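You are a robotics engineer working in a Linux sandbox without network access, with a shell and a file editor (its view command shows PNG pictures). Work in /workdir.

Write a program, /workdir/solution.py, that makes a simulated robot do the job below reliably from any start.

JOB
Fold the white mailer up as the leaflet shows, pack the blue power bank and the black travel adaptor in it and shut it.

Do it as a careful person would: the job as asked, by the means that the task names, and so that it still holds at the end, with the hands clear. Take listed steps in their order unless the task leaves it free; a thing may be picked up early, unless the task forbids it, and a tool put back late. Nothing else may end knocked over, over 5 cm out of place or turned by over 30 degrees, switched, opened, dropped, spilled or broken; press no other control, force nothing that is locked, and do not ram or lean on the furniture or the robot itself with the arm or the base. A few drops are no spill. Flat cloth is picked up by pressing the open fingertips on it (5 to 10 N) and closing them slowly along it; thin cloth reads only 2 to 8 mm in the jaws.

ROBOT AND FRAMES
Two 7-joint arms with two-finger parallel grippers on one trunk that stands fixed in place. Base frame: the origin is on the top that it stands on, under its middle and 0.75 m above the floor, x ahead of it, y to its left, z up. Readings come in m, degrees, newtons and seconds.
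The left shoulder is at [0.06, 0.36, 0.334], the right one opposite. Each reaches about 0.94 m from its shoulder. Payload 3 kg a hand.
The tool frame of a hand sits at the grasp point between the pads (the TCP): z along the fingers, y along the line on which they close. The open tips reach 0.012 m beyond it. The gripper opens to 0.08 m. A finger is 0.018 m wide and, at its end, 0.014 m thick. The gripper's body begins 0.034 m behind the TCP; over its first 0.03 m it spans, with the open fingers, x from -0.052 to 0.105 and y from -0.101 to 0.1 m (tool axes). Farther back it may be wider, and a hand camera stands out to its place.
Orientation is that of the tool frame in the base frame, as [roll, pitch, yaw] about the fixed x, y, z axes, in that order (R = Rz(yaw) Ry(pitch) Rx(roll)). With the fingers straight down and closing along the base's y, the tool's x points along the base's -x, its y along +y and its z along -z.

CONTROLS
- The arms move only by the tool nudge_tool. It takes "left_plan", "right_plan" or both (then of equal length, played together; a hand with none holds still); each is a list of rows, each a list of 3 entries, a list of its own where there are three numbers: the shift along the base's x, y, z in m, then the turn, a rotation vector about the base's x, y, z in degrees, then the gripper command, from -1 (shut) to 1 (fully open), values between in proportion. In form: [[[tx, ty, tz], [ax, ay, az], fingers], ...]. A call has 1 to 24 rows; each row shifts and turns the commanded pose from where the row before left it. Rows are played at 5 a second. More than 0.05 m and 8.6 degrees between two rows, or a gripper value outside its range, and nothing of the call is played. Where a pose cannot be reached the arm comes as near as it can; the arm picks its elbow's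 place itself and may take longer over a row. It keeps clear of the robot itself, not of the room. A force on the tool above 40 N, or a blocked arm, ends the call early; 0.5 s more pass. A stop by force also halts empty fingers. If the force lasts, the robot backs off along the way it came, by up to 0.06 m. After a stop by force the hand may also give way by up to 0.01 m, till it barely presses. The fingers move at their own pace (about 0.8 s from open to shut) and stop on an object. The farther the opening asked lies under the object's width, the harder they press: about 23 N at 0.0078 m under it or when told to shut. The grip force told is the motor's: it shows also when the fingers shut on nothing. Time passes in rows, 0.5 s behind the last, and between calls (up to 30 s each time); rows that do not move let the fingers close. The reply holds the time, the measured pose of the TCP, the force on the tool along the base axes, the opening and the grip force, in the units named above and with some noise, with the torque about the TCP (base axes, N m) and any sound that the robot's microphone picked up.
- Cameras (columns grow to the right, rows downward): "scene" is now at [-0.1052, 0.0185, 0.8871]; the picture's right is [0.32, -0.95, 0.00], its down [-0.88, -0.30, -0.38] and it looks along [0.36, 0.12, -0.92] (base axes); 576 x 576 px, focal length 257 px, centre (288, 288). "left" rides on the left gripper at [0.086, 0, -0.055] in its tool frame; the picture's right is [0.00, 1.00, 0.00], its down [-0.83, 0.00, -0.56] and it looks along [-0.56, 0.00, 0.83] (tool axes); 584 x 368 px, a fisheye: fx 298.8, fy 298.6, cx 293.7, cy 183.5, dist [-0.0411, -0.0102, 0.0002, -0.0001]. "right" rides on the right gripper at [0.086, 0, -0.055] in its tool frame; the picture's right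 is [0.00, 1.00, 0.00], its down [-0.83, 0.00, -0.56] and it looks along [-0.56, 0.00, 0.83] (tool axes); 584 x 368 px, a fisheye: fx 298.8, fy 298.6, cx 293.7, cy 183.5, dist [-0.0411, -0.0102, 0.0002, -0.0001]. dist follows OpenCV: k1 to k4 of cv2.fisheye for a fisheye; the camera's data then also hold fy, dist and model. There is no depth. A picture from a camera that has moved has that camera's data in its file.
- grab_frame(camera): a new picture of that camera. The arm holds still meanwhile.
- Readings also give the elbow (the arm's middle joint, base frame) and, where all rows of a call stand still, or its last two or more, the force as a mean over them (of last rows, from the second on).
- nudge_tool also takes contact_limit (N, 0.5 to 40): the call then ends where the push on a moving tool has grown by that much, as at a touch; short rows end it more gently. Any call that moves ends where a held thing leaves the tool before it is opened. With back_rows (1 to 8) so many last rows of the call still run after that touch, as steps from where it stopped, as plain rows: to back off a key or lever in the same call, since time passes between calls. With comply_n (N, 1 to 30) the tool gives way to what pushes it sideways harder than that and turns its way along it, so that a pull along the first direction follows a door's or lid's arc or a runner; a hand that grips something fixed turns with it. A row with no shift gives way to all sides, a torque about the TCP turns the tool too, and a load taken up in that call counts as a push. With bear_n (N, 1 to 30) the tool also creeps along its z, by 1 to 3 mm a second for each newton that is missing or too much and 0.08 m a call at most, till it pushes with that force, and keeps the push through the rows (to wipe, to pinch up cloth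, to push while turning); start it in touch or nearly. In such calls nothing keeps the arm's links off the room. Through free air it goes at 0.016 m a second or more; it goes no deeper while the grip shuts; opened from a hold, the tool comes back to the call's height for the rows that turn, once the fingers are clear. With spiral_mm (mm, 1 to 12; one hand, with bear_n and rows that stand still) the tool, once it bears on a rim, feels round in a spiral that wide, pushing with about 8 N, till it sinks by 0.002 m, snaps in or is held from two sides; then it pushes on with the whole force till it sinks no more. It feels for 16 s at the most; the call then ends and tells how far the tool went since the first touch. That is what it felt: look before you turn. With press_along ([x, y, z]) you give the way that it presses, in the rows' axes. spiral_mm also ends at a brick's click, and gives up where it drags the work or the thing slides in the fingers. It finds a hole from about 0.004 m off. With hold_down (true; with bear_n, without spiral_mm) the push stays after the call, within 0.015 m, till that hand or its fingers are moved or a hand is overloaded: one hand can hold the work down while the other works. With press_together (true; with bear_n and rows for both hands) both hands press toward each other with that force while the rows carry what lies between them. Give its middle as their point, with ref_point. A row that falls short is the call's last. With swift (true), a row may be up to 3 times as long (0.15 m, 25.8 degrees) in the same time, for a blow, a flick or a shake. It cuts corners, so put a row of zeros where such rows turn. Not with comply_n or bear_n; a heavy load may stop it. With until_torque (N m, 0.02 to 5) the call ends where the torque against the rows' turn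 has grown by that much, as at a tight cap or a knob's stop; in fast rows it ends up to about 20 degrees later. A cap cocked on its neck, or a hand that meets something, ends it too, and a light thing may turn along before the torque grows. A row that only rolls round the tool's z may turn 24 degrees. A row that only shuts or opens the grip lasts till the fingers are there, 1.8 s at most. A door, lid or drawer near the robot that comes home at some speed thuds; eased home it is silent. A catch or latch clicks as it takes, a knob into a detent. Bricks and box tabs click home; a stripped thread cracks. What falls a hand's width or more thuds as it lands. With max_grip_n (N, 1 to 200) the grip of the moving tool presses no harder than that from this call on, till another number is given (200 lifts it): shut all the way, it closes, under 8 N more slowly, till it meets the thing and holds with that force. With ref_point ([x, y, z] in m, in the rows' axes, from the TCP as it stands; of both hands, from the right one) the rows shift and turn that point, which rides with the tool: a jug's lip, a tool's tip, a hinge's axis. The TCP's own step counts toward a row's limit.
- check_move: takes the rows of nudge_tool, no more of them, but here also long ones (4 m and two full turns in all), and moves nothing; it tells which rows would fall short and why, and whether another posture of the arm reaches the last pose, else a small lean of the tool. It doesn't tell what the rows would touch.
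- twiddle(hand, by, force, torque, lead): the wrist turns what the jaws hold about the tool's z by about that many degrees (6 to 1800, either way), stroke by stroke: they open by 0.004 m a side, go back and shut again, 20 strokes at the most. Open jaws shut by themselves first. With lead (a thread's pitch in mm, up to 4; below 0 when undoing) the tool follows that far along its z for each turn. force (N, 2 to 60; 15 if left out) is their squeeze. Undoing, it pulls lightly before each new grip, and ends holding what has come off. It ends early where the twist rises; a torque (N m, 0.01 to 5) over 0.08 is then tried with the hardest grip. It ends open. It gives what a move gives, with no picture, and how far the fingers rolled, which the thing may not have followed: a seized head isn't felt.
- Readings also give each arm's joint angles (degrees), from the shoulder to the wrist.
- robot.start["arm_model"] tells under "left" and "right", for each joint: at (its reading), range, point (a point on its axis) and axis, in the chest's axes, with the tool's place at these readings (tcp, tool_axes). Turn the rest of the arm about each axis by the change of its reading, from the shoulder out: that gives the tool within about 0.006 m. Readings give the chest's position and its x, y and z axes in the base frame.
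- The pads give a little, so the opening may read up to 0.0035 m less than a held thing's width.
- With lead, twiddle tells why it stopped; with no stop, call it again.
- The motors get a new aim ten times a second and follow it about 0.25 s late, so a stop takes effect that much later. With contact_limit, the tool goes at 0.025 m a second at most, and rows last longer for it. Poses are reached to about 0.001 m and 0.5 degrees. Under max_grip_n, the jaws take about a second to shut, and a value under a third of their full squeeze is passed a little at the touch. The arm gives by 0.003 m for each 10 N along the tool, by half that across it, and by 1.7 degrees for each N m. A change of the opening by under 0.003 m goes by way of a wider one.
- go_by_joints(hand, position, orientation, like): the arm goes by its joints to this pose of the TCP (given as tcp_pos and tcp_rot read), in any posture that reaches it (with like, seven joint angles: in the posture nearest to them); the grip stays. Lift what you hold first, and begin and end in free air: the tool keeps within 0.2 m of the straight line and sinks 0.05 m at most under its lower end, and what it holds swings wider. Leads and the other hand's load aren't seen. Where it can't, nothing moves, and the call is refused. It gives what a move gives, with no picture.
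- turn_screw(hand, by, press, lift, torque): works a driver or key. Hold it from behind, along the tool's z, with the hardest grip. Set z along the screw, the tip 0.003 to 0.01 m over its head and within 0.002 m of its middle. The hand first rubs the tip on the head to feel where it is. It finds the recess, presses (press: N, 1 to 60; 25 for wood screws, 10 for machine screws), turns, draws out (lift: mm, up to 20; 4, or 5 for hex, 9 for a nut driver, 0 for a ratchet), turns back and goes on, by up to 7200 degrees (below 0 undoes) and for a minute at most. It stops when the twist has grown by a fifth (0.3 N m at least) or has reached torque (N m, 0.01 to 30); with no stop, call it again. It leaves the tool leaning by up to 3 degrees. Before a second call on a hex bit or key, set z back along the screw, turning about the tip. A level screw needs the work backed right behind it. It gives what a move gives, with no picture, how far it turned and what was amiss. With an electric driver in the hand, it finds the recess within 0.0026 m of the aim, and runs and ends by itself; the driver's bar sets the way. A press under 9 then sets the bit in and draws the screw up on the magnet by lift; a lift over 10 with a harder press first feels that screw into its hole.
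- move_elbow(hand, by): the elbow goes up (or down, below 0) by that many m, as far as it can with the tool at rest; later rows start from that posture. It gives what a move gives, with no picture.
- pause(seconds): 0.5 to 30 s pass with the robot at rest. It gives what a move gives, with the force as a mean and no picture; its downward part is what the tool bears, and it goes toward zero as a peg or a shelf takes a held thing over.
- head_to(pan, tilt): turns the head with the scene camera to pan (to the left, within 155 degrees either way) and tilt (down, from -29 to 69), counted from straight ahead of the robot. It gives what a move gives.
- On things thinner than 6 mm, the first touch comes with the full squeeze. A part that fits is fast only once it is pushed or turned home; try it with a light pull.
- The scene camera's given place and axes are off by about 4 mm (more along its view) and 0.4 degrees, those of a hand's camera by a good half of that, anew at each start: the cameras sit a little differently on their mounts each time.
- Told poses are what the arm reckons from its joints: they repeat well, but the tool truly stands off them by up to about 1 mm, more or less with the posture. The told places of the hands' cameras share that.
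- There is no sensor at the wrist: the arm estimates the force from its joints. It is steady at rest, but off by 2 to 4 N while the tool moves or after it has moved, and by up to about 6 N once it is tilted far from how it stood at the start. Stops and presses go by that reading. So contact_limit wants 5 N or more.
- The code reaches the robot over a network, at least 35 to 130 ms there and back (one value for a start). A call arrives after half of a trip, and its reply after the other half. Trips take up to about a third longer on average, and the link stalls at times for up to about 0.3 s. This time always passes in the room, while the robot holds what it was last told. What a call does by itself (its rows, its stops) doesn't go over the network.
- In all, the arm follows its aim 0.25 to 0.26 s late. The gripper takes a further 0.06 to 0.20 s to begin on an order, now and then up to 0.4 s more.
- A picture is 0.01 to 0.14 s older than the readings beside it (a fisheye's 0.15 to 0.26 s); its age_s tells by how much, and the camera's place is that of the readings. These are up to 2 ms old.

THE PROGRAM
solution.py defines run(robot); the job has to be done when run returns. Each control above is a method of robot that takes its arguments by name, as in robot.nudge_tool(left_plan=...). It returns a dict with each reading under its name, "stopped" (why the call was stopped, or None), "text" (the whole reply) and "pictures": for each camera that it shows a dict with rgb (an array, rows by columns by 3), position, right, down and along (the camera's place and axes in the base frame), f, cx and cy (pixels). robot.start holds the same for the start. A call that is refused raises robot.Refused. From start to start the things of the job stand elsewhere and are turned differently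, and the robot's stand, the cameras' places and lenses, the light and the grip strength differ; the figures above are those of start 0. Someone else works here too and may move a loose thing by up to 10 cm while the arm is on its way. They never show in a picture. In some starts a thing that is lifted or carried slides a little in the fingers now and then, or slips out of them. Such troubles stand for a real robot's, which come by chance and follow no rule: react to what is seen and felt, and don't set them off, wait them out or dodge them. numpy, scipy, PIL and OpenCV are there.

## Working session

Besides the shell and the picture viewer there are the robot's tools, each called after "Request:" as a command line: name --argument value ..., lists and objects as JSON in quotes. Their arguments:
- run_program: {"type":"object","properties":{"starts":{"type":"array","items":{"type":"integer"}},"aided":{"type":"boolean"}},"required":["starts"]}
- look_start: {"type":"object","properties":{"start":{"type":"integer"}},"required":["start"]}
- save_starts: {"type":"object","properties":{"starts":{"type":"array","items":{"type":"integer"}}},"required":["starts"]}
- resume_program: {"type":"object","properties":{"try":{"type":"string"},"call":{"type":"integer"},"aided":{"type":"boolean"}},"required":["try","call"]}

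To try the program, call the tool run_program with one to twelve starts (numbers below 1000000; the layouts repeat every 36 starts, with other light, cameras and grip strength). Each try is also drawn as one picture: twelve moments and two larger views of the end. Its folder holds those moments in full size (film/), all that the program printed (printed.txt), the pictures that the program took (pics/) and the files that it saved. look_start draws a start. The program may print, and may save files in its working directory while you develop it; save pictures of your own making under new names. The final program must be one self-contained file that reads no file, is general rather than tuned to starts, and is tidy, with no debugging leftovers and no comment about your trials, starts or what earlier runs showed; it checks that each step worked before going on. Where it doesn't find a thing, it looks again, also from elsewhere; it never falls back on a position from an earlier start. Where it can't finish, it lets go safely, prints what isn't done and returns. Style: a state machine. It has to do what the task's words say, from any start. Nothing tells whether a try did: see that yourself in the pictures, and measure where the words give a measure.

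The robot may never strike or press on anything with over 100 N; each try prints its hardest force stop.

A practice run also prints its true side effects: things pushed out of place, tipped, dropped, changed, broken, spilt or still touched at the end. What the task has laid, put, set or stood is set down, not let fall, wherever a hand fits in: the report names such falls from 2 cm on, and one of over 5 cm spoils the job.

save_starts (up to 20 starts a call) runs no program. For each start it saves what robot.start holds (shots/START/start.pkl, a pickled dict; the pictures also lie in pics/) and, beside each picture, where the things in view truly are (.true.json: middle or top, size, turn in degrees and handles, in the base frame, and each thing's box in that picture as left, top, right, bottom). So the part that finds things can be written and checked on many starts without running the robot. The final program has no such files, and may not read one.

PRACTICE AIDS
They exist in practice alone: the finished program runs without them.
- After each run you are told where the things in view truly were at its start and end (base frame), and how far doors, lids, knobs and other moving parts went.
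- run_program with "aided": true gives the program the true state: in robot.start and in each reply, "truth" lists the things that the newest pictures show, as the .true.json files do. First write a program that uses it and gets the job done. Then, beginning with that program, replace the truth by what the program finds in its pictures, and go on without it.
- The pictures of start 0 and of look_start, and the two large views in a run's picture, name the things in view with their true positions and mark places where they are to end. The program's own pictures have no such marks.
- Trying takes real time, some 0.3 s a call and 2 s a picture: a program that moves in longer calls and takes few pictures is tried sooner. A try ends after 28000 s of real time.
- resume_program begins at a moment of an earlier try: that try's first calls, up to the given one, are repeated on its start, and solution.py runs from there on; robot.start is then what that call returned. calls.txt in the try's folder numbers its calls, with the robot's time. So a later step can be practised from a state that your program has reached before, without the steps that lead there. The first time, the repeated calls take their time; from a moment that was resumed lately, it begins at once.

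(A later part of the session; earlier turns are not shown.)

View /workdir/tmp/m0.png

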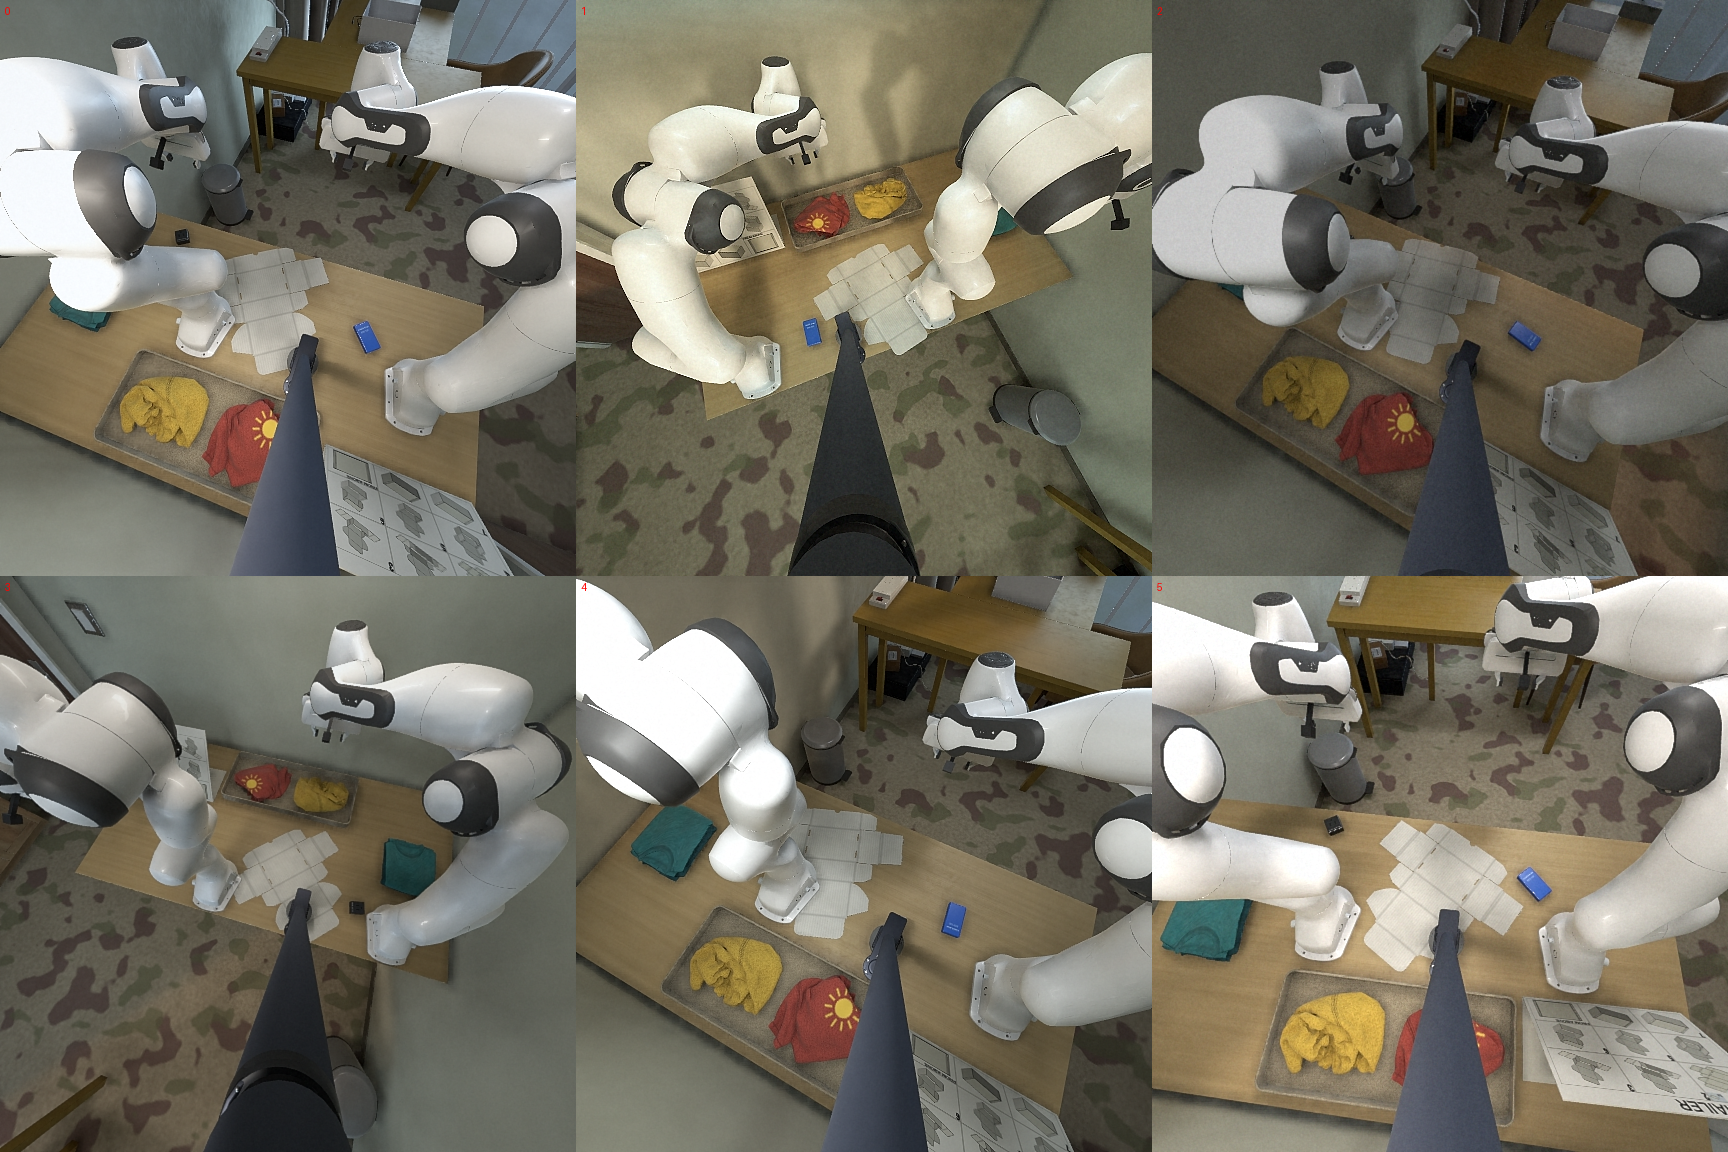

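View /workdir/tmp/m6.png

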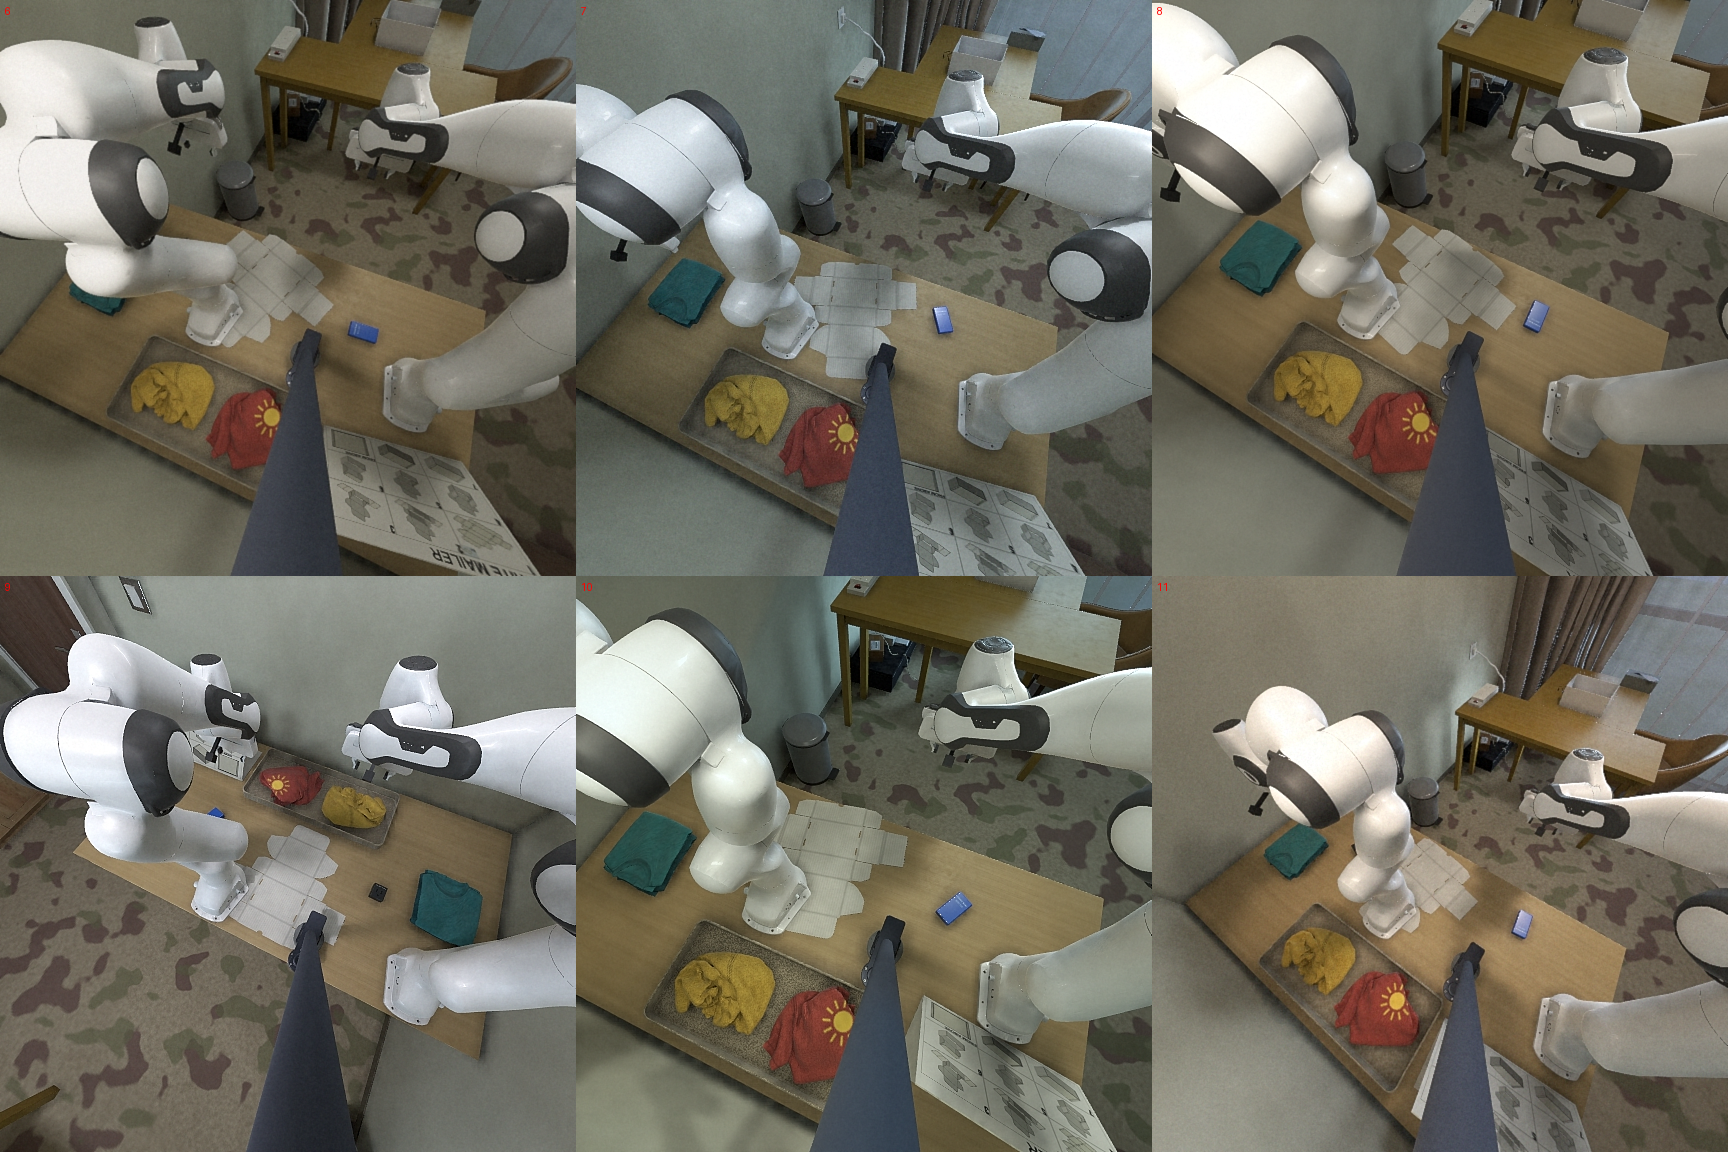

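View /workdir/tmp/m18.png

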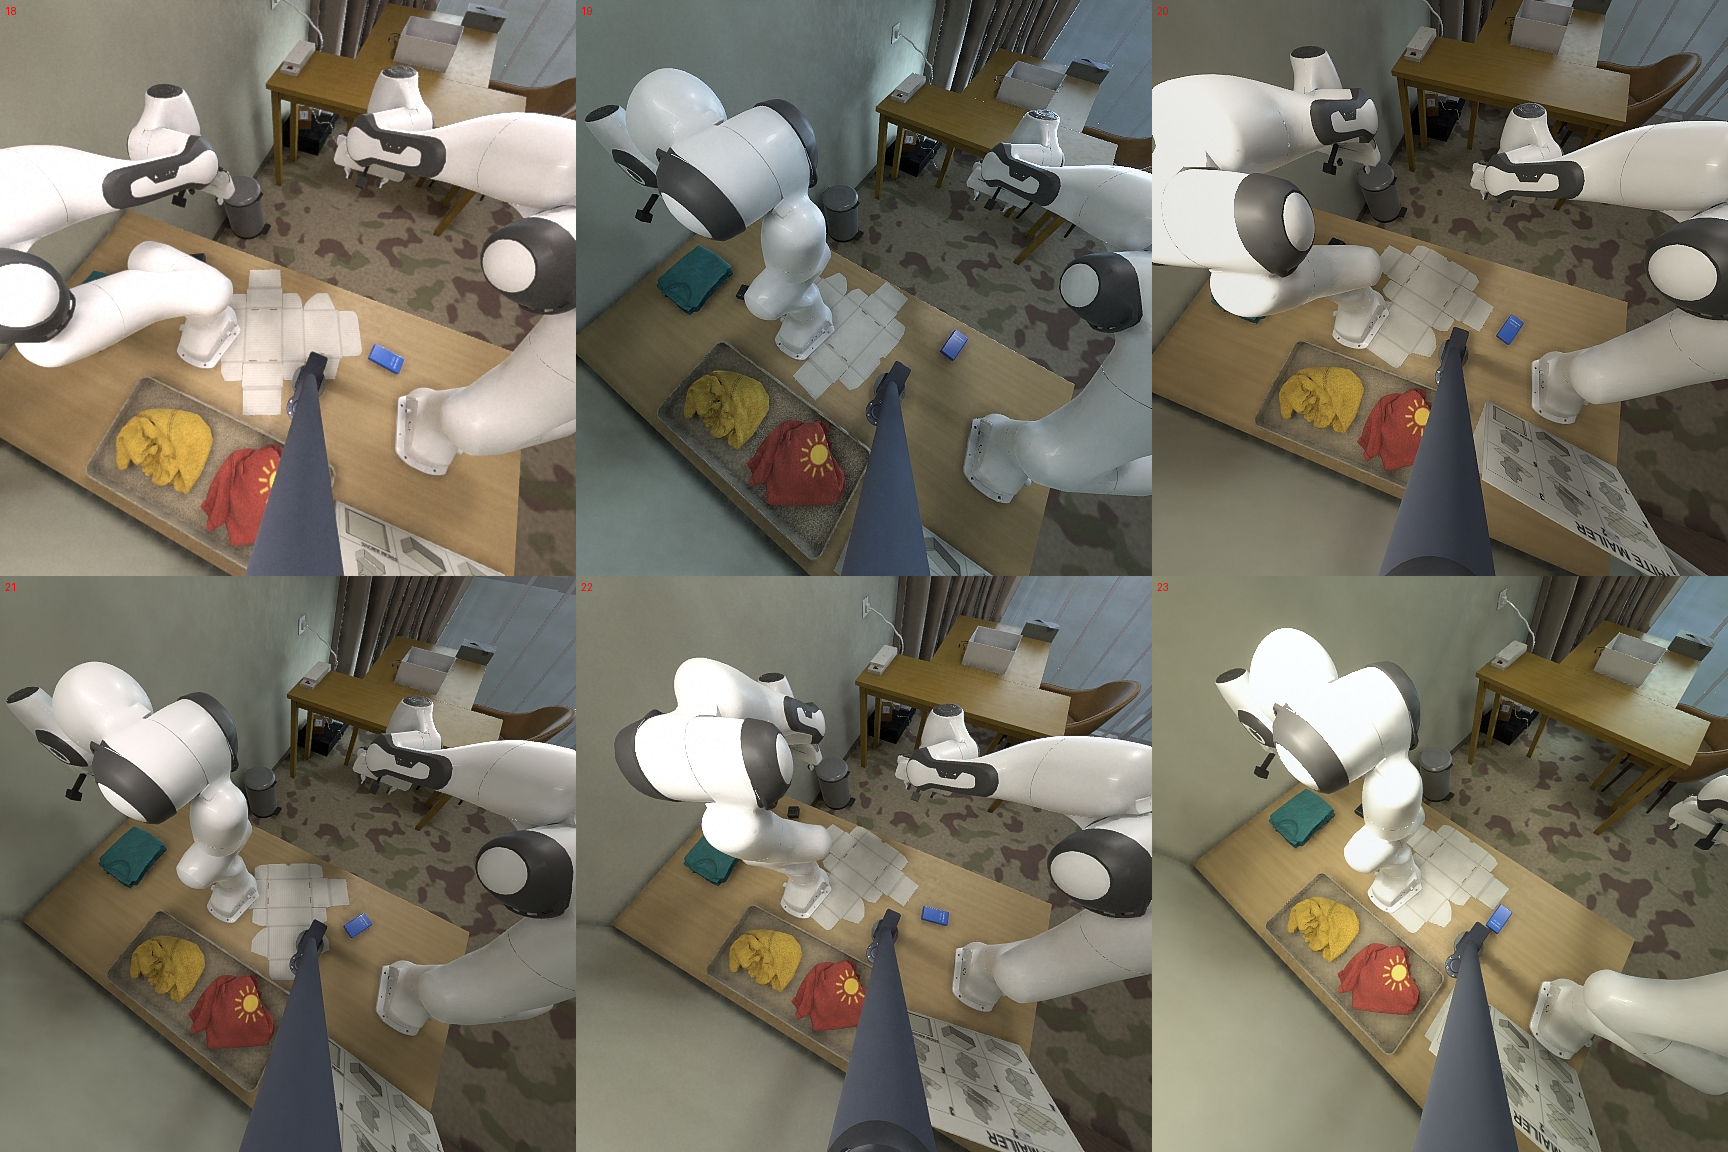

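```bash
cd /workdir; cat > solution.py <<'EOF'
import numpy as np, json
from scipy.spatial.transform import Rotation as Rot
def rpy(R): return Rot.from_matrix(R).as_euler('xyz',degrees=True).tolist()
DOWN=np.diag([-1.,1,-1])
def Rz(a): return Rot.from_euler('z',a,degrees=True).as_matrix()
def Ry(a): return Rot.from_euler('y',a,degrees=True).as_matrix()
CAM=np.array([0.086,0,-0.055])
def run(robot):
    st=robot.start
    for t in st.get('truth',[]): print(t)
    def go(h,p,R):
        try:
            r=robot.go_by_joints(hand=h,position=[float(v) for v in p],orientation=rpy(R))
            print(r['text'])
        except robot.Refused as e: print('refused',e)
    R=Ry(-20)@DOWN
    n=np.array([-0.808,0,0.589]); u=np.array([0.589,0,0.808]); c=np.array([0.591,0.748,0.133])
    go('left',c+0.3*n-R@CAM,R); robot.grab_frame(camera='left')
    for dv in (0.07,-0.04):
        for dy in (0.13,0,-0.13):
            go('left',c+0.17*n+dv*u+[0,dy,0]-R@CAM,R); robot.grab_frame(camera='left')
    go('left',[0.3,0.7,0.3],DOWN)
    R=Rz(90)@Ry(25)@DOWN
    go('right',np.array([0.15,0.12,0.33])-R@CAM,R); r=robot.grab_frame(camera='right')
    print(r['text'])
    for t in r.get('truth',[]): print(t)
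    go('right',np.array([0.1,0.13,0.2])-R@CAM,R); r=robot.grab_frame(camera='right')
    go('right',np.array([0.25,0.13,0.2])-R@CAM,R); r=robot.grab_frame(camera='right')
    for t in r.get('truth',[]): print(t)
    robot.grab_frame(camera='scene')
EOF
```

```text
(no output)
```

Request:
run_program --starts '[9]' --aided true

```text
start 9: the program ran to its end; ended at 17 s after 22 calls; force stops 0; side effects: none; picture: runs/004_start9/film.png
truly, at the start (base frame, m): white mailer middle [0.078, 0.155, 0.002], turned -91.0 degrees; blue power bank middle [0.261, 0.551, 0.011], turned 72.0 degrees; white mailer inside top [0.082, 0.155, 0.003], turned -91.0 degrees; black travel adaptor middle [0.256, -0.165, 0.013], turned 87.0 degrees; yellow long-sleeved t-shirt middle [0.565, 0.044, 0.024], its own corners (two of the hem, then the upper outer ends) [[0.627, 0.084, 0.009], [0.631, 0.043, 0.006], [0.601, -0.035, 0.008], [0.488, 0.052, 0.006]], the middle of its top edge [0.589, -0.039, 0.006], 18% lying open; red t-shirt middle [0.552, 0.34, 0.023], its own corners (two of the hem, then the upper outer ends) [[0.636, 0.308, 0.007], [0.553, 0.295, 0.026], [0.521, 0.387, 0.006], [0.629, 0.224, 0.006]], the middle of its top edge [0.461, 0.346, 0.008], 25% lying open; laundry tray middle [0.56, 0.19, 0.02], turned -90.0 degrees; white mailer tuck flap middle [0.365, 0.149, 0.002], turned to -0.0 degrees (shut 90.0, open 0.0); mailer leaflet middle [0.591, 0.748, 0.133], turned -91.0 degrees; white mailer left lid wing middle [0.275, 0.26, 0.002], turned to 0.0 degrees (shut 90.0, open 0.0); white mailer right lid wing middle [0.27, 0.041, 0.002], turned to 0.0 degrees (shut 90.0, open 0.0); white mailer lid middle [0.272, 0.151, 0.002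], turned to -0.0 degrees (shut 90.0, open 0.0); white mailer left back ear middle [0.177, 0.271, 0.002], turned to 0.0 degrees (shut 90.0, open 0.0); white mailer left inner wall middle [0.082, 0.364, 0.002], turned to 0.0 degrees (shut 90.0, open 0.0); white mailer right back ear middle [0.171, 0.035, 0.002], turned to 0.0 degrees (shut 90.0, open 0.0)
truly, at the end (base frame, m): white mailer middle [0.078, 0.155, 0.002], turned -91.0 degrees; white mailer inside top [0.082, 0.155, 0.003], turned -91.0 degrees; black travel adaptor middle [0.256, -0.165, 0.013], turned 87.0 degrees; white mailer lid middle [0.272, 0.151, 0.002], turned to -0.0 degrees (shut 90.0, open 0.0); white mailer left lid wing middle [0.275, 0.26, 0.002], turned to 0.0 degrees (shut 90.0, open 0.0); white mailer back wall middle [0.176, 0.153, 0.002], turned to -0.0 degrees (shut 90.0, open 0.0); white mailer left back ear middle [0.177, 0.271, 0.002], turned to 0.0 degrees (shut 90.0, open 0.0); white mailer tuck flap middle [0.365, 0.149, 0.002], turned to -0.0 degrees (shut 90.0, open 0.0); white mailer right lid wing middle [0.27, 0.041, 0.002], turned to 0.0 degrees (shut 90.0, open 0.0); white mailer right back ear middle [0.171, 0.035, 0.002], turned to 0.0 degrees (shut 90.0, open 0.0); white mailer left outer wall middle [0.081, 0.285, 0.002], turned to 0.0 degrees (shut 90.0, open 0.0); white mailer left wall top middle [0.081, 0.325, 0.002], turned to 0.0 degrees (shut 90.0, open 0.0); white mailer right outer wall middle [0.075, 0.025, 0.002], turned to 0.0 degrees (shut 90.0, open 0.0); white mailer left inner wall middle [0.082, 0.364, 0.002], turned to 0.0 degrees (shut 90.0, open 0.0); white mailer right wall top middle [0.074, -0.015, 0.002], turned to 0.0 degrees (shut 90.0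, open 0.0); white mailer front wall middle [-0.02, 0.157, 0.002], turned to 0.0 degrees (shut 90.0, open 0.0)
truly, parts that move: white mailer tuck flap turns from 90 (shut) to 0 (open) degrees: -0 at the start, -0 to -0 on the way, -0 at the end; white mailer left lid wing turns from 90 (shut) to 0 (open) degrees: 0 at the start, 0 to 0 on the way, 0 at the end; white mailer right lid wing turns from 90 (shut) to 0 (open) degrees: 0 at the start, 0 to 0 on the way, 0 at the end; white mailer lid turns from 90 (shut) to 0 (open) degrees: -0 at the start, -0 to -0 on the way, -0 at the end; white mailer left back ear turns from 90 (shut) to 0 (open) degrees: 0 at the start, 0 to 0 on the way, 0 at the end; white mailer left inner wall turns from 90 (shut) to 0 (open) degrees: 0 at the start, 0 to 0 on the way, 0 at the end; white mailer right back ear turns from 90 (shut) to 0 (open) degrees: 0 at the start, 0 to 0 on the way, 0 at the end; white mailer back wall turns from 90 (shut) to 0 (open) degrees: -0 at the start, -0 to -0 on the way, -0 at the end
7.0, 'tilt': 0, 'foot_top_z': [0.0, 0.026]}
{'name': 'white mailer lid', 'centre': [0.272, 0.151, 0.002], 'moves': 'turns', 'axis': [-0.02, -1.0, 0.0], 'pivot': [0.212, 0.152, 0.002], 'now': -0.0, 'shut_open': [90.0, 0.0]}
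{'name': 'white mailer left lid wing', 'centre': [0.275, 0.26, 0.002], 'handles': [[0.287, 0.288, 0.002]], 'moves': 'turns', 'axis': [1.0, -0.02, 0.0], 'pivot': [0.272, 0.233, 0.002], 'now': 0.0, 'shut_open': [90.0, 0.0]}
{'name': 'white mailer back wall', 'centre': [0.176, 0.153, 0.002], 'moves': 'turns', 'axis': [-0.02, -1.0, 0.0], 'pivot': [0.139, 0.154, 0.002], 'now': -0.0, 'shut_open': [90.0, 0.0]}
{'name': 'white mailer left back ear', 'centre': [0.177, 0.271, 0.002], 'handles': [[0.173, 0.292, 0.002]], 'moves': 'turns', 'axis': [1.0, -0.02, 0.0], 'pivot': [0.178, 0.243, 0.002], 'now': 0.0, 'shut_open': [90.0, 0.0]}
{'name': 'white mailer tuck flap', 'centre': [0.365, 0.149, 0.002], 'handles': [[0.39, 0.148, 0.002]], 'moves': 'turns', 'axis': [-0.02, -1.0, 0.0], 'pivot': [0.332, 0.149, 0.002], 'now': -0.0, 'shut_open': [90.0, 0.0]}
{'name': 'white mailer right lid wing', 'centre': [0.27, 0.041, 0.002], 'handles': [[0.281, 0.012, 0.002]], 'moves': 'turns', 'axis': [-1.0, 0.02, 0.0], 'pivot': [0.268, 0.069, 0.002], 'now': 0.0, 'shut_open': [90.0, 0.0]}
{'name': 'white mailer right back ear', 'centre': [0.171, 0.035, 0.002], 'handles': [[0.167, 0.014, 0.002]], 'moves': 'turns', 'axis': [-1.0, 0.02, 0.0], 'pivot': [0.174, 0.063, 0.002], 'now': 0.0, 'shut_open': [90.0, 0.0]}
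{'name': 'white mailer left outer wall', 'centre': [0.081, 0.285, 0.002], 'moves': 'turns', 'axis': [1.0, -0.02, 0.0], 'pivot': [0.08, 0.248, 0.002], 'now': 0.0, 'shut_open': [90.0, 0.0]}
{'name': 'white mailer left wall top', 'centre': [0.081, 0.325, 0.002], 'moves': 'turns', 'axis': [1.0, -0.02, 0.0], 'pivot': [0.081, 0.321, 0.002], 'now': 0.0, 'shut_open': [90.0, 0.0]}
{'name': 'white mailer right outer wall', 'centre': [0.075, 0.025, 0.002], 'moves': 'turns', 'axis': [-1.0, 0.02, 0.0], 'pivot': [0.075, 0.062, 0.002], 'now': 0.0, 'shut_open': [90.0, 0.0]}
{'name': 'white mailer left inner wall', 'centre': [0.082, 0.364, 0.002], 'handles': [[0.083, 0.392, 0.002]], 'moves': 'turns', 'axis': [1.0, -0.02, 0.0], 'pivot': [0.081, 0.328, 0.002], 'now': 0.0, 'shut_open': [90.0, 0.0]}
{'name': 'white mailer right wall top', 'centre': [0.074, -0.015, 0.002], 'moves': 'turns', 'axis': [-1.0, 0.02, 0.0], 'pivot': [0.074, -0.011, 0.002], 'now': 0.0, 'shut_open': [90.0, 0.0]}
```

```bash
cd /workdir; ls runs/004_start9 runs/004_start9/pics | head -70; cat runs/004_start9/calls.txt | cut -c1-200; grep -i refus runs/004_start9/printed.txt; python3 -c "
from PIL import Image
import glob
fs=sorted(glob.glob('runs/004_start9/pics/*left.png'))[1:8]
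print(fs)
W=Image.new('RGB',(584*3,368*2))
for i,f in enumerate(fs[1:7]): W.paste(Image.open(f),((i%3)*584,(i//3)*368))
W.save('tmp/a.png')
Image.open(fs[0]).resize((584*3,368*3),Image.LANCZOS).save('tmp/b.png')
"
```

```text
runs/004_start9:
calls.txt
film
film.png
pics
printed.txt
solution.py

runs/004_start9/pics:
000_left.json
000_left.png
000_right.json
000_right.png
000_scene.json
000_scene.png
002_left.json
002_left.png
004_left.json
004_left.png
007_left.json
007_left.png
009_left.json
009_left.png
011_left.json
011_left.png
013_left.json
013_left.png
016_left.json
016_left.png
019_right.json
019_right.png
021_right.json
021_right.png
024_right.json
024_right.png
025_scene.json
025_scene.png
1 1.8 s go_by_joints
2 1.9 s grab_frame
3 3.9 s go_by_joints
4 4.0 s grab_frame
5 5.4 s go_by_joints
6 5.5 s grab_frame
7 6.9 s go_by_joints
8 7.0 s grab_frame
9 8.6 s go_by_joints
10 8.7 s grab_frame
11 10.1 s go_by_joints
12 10.2 s grab_frame
13 11.4 s go_by_joints
14 11.5 s grab_frame
15 13.9 s go_by_joints
16 14.0 s grab_frame
17 14.2 s grab_frame
18 16.5 s go_by_joints
19 16.6 s grab_frame
20 16.7 s grab_frame
refused it found no way there; nothing moved
refused it found no way there; nothing moved
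['runs/004_start9/pics/002_left.png', 'runs/004_start9/pics/004_left.png', 'runs/004_start9/pics/007_left.png', 'runs/004_start9/pics/009_left.png', 'runs/004_start9/pics/011_left.png', 'runs/004_start9/pics/013_left.png', 'runs/004_start9/pics/016_left.png']
```

View /workdir/tmp/a.png

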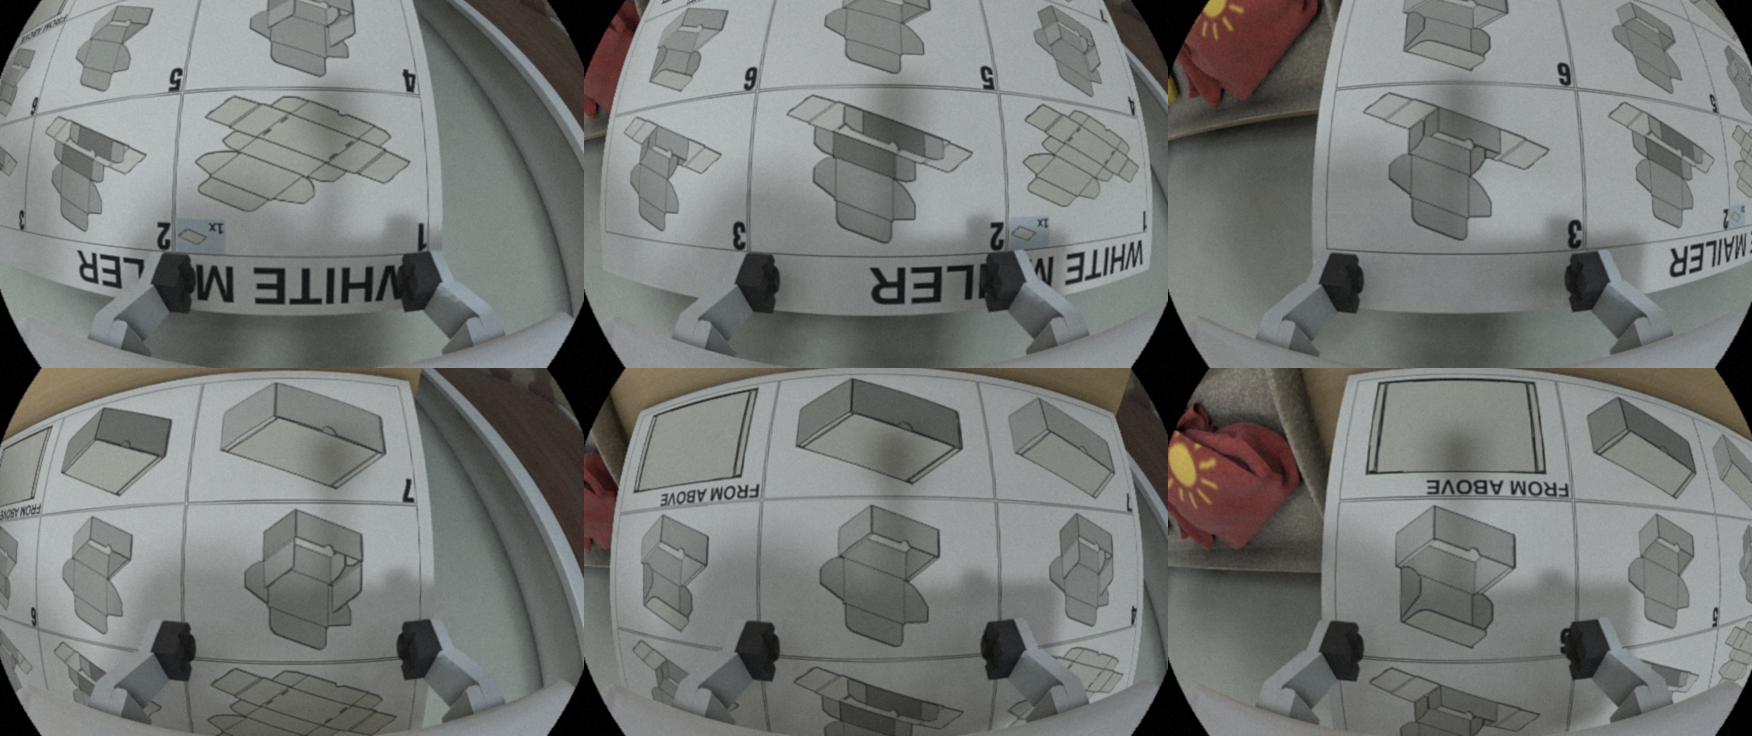

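View /workdir/tmp/b.png

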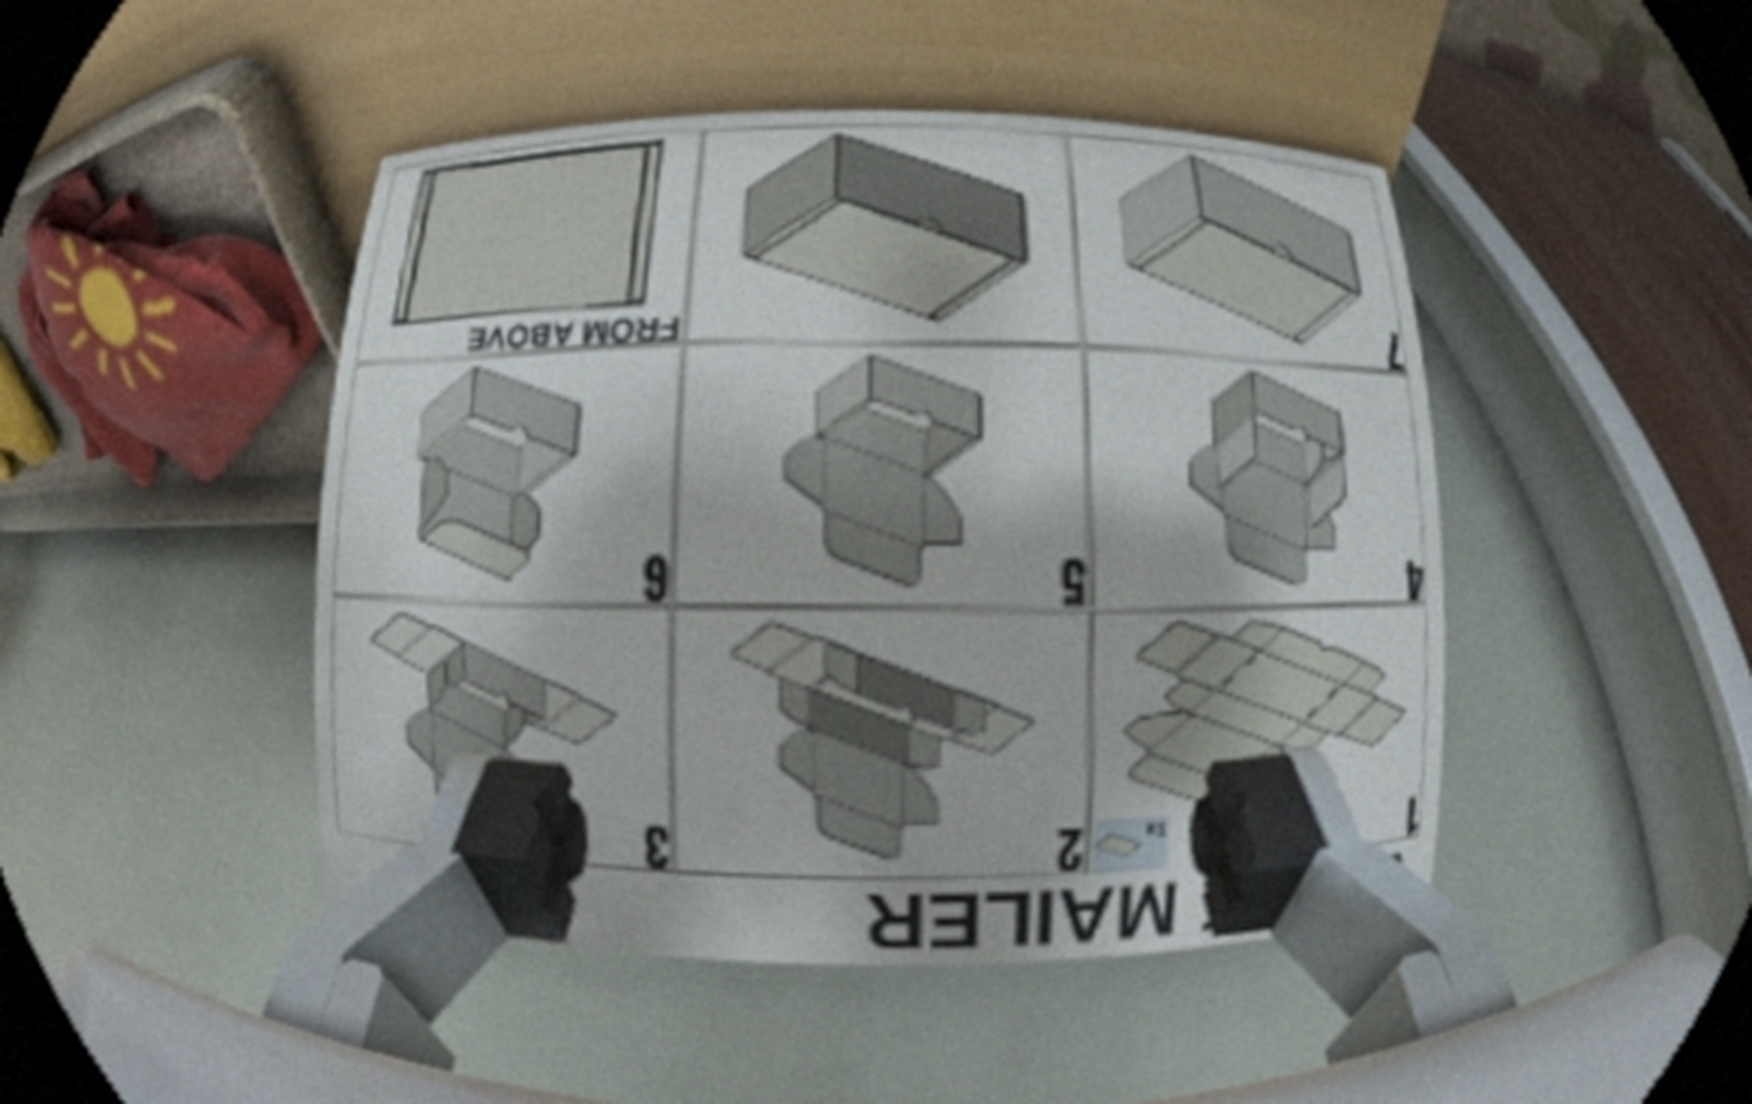

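```bash
cd /workdir; python3 -c "
from PIL import Image
P='runs/004_start9/pics/'
W=Image.new('RGB',(560*3,400*2))
cr=[('004',(170,85,430,260)),('007',(170,85,430,260)),('009',(150,85,410,260)),('011',(170,125,430,300)),('013',(170,125,430,300)),('016',(160,125,420,300))]
for i,(n,b) in enumerate(cr):
    W.paste(Image.open(P+n+'_left.png').crop(b).rotate(180).resize((560,400),Image.LANCZOS),((i%3)*560,(i//3)*400))
W.save('tmp/a.png')
W=Image.new('RGB',(584*3,368*3))
W.paste(Image.open(P+'019_right.png').resize((876,552),Image.LANCZOS),(0,0))
W.paste(Image.open(P+'021_right.png').resize((876,552),Image.LANCZOS),(876,0))
W.paste(Image.open(P+'024_right.png').resize((876,552),Image.LANCZOS),(0,552))
W.paste(Image.open(P+'025_scene.png'),(876,552))
W.save('tmp/b.png')
"
```

```text
(no output)
```

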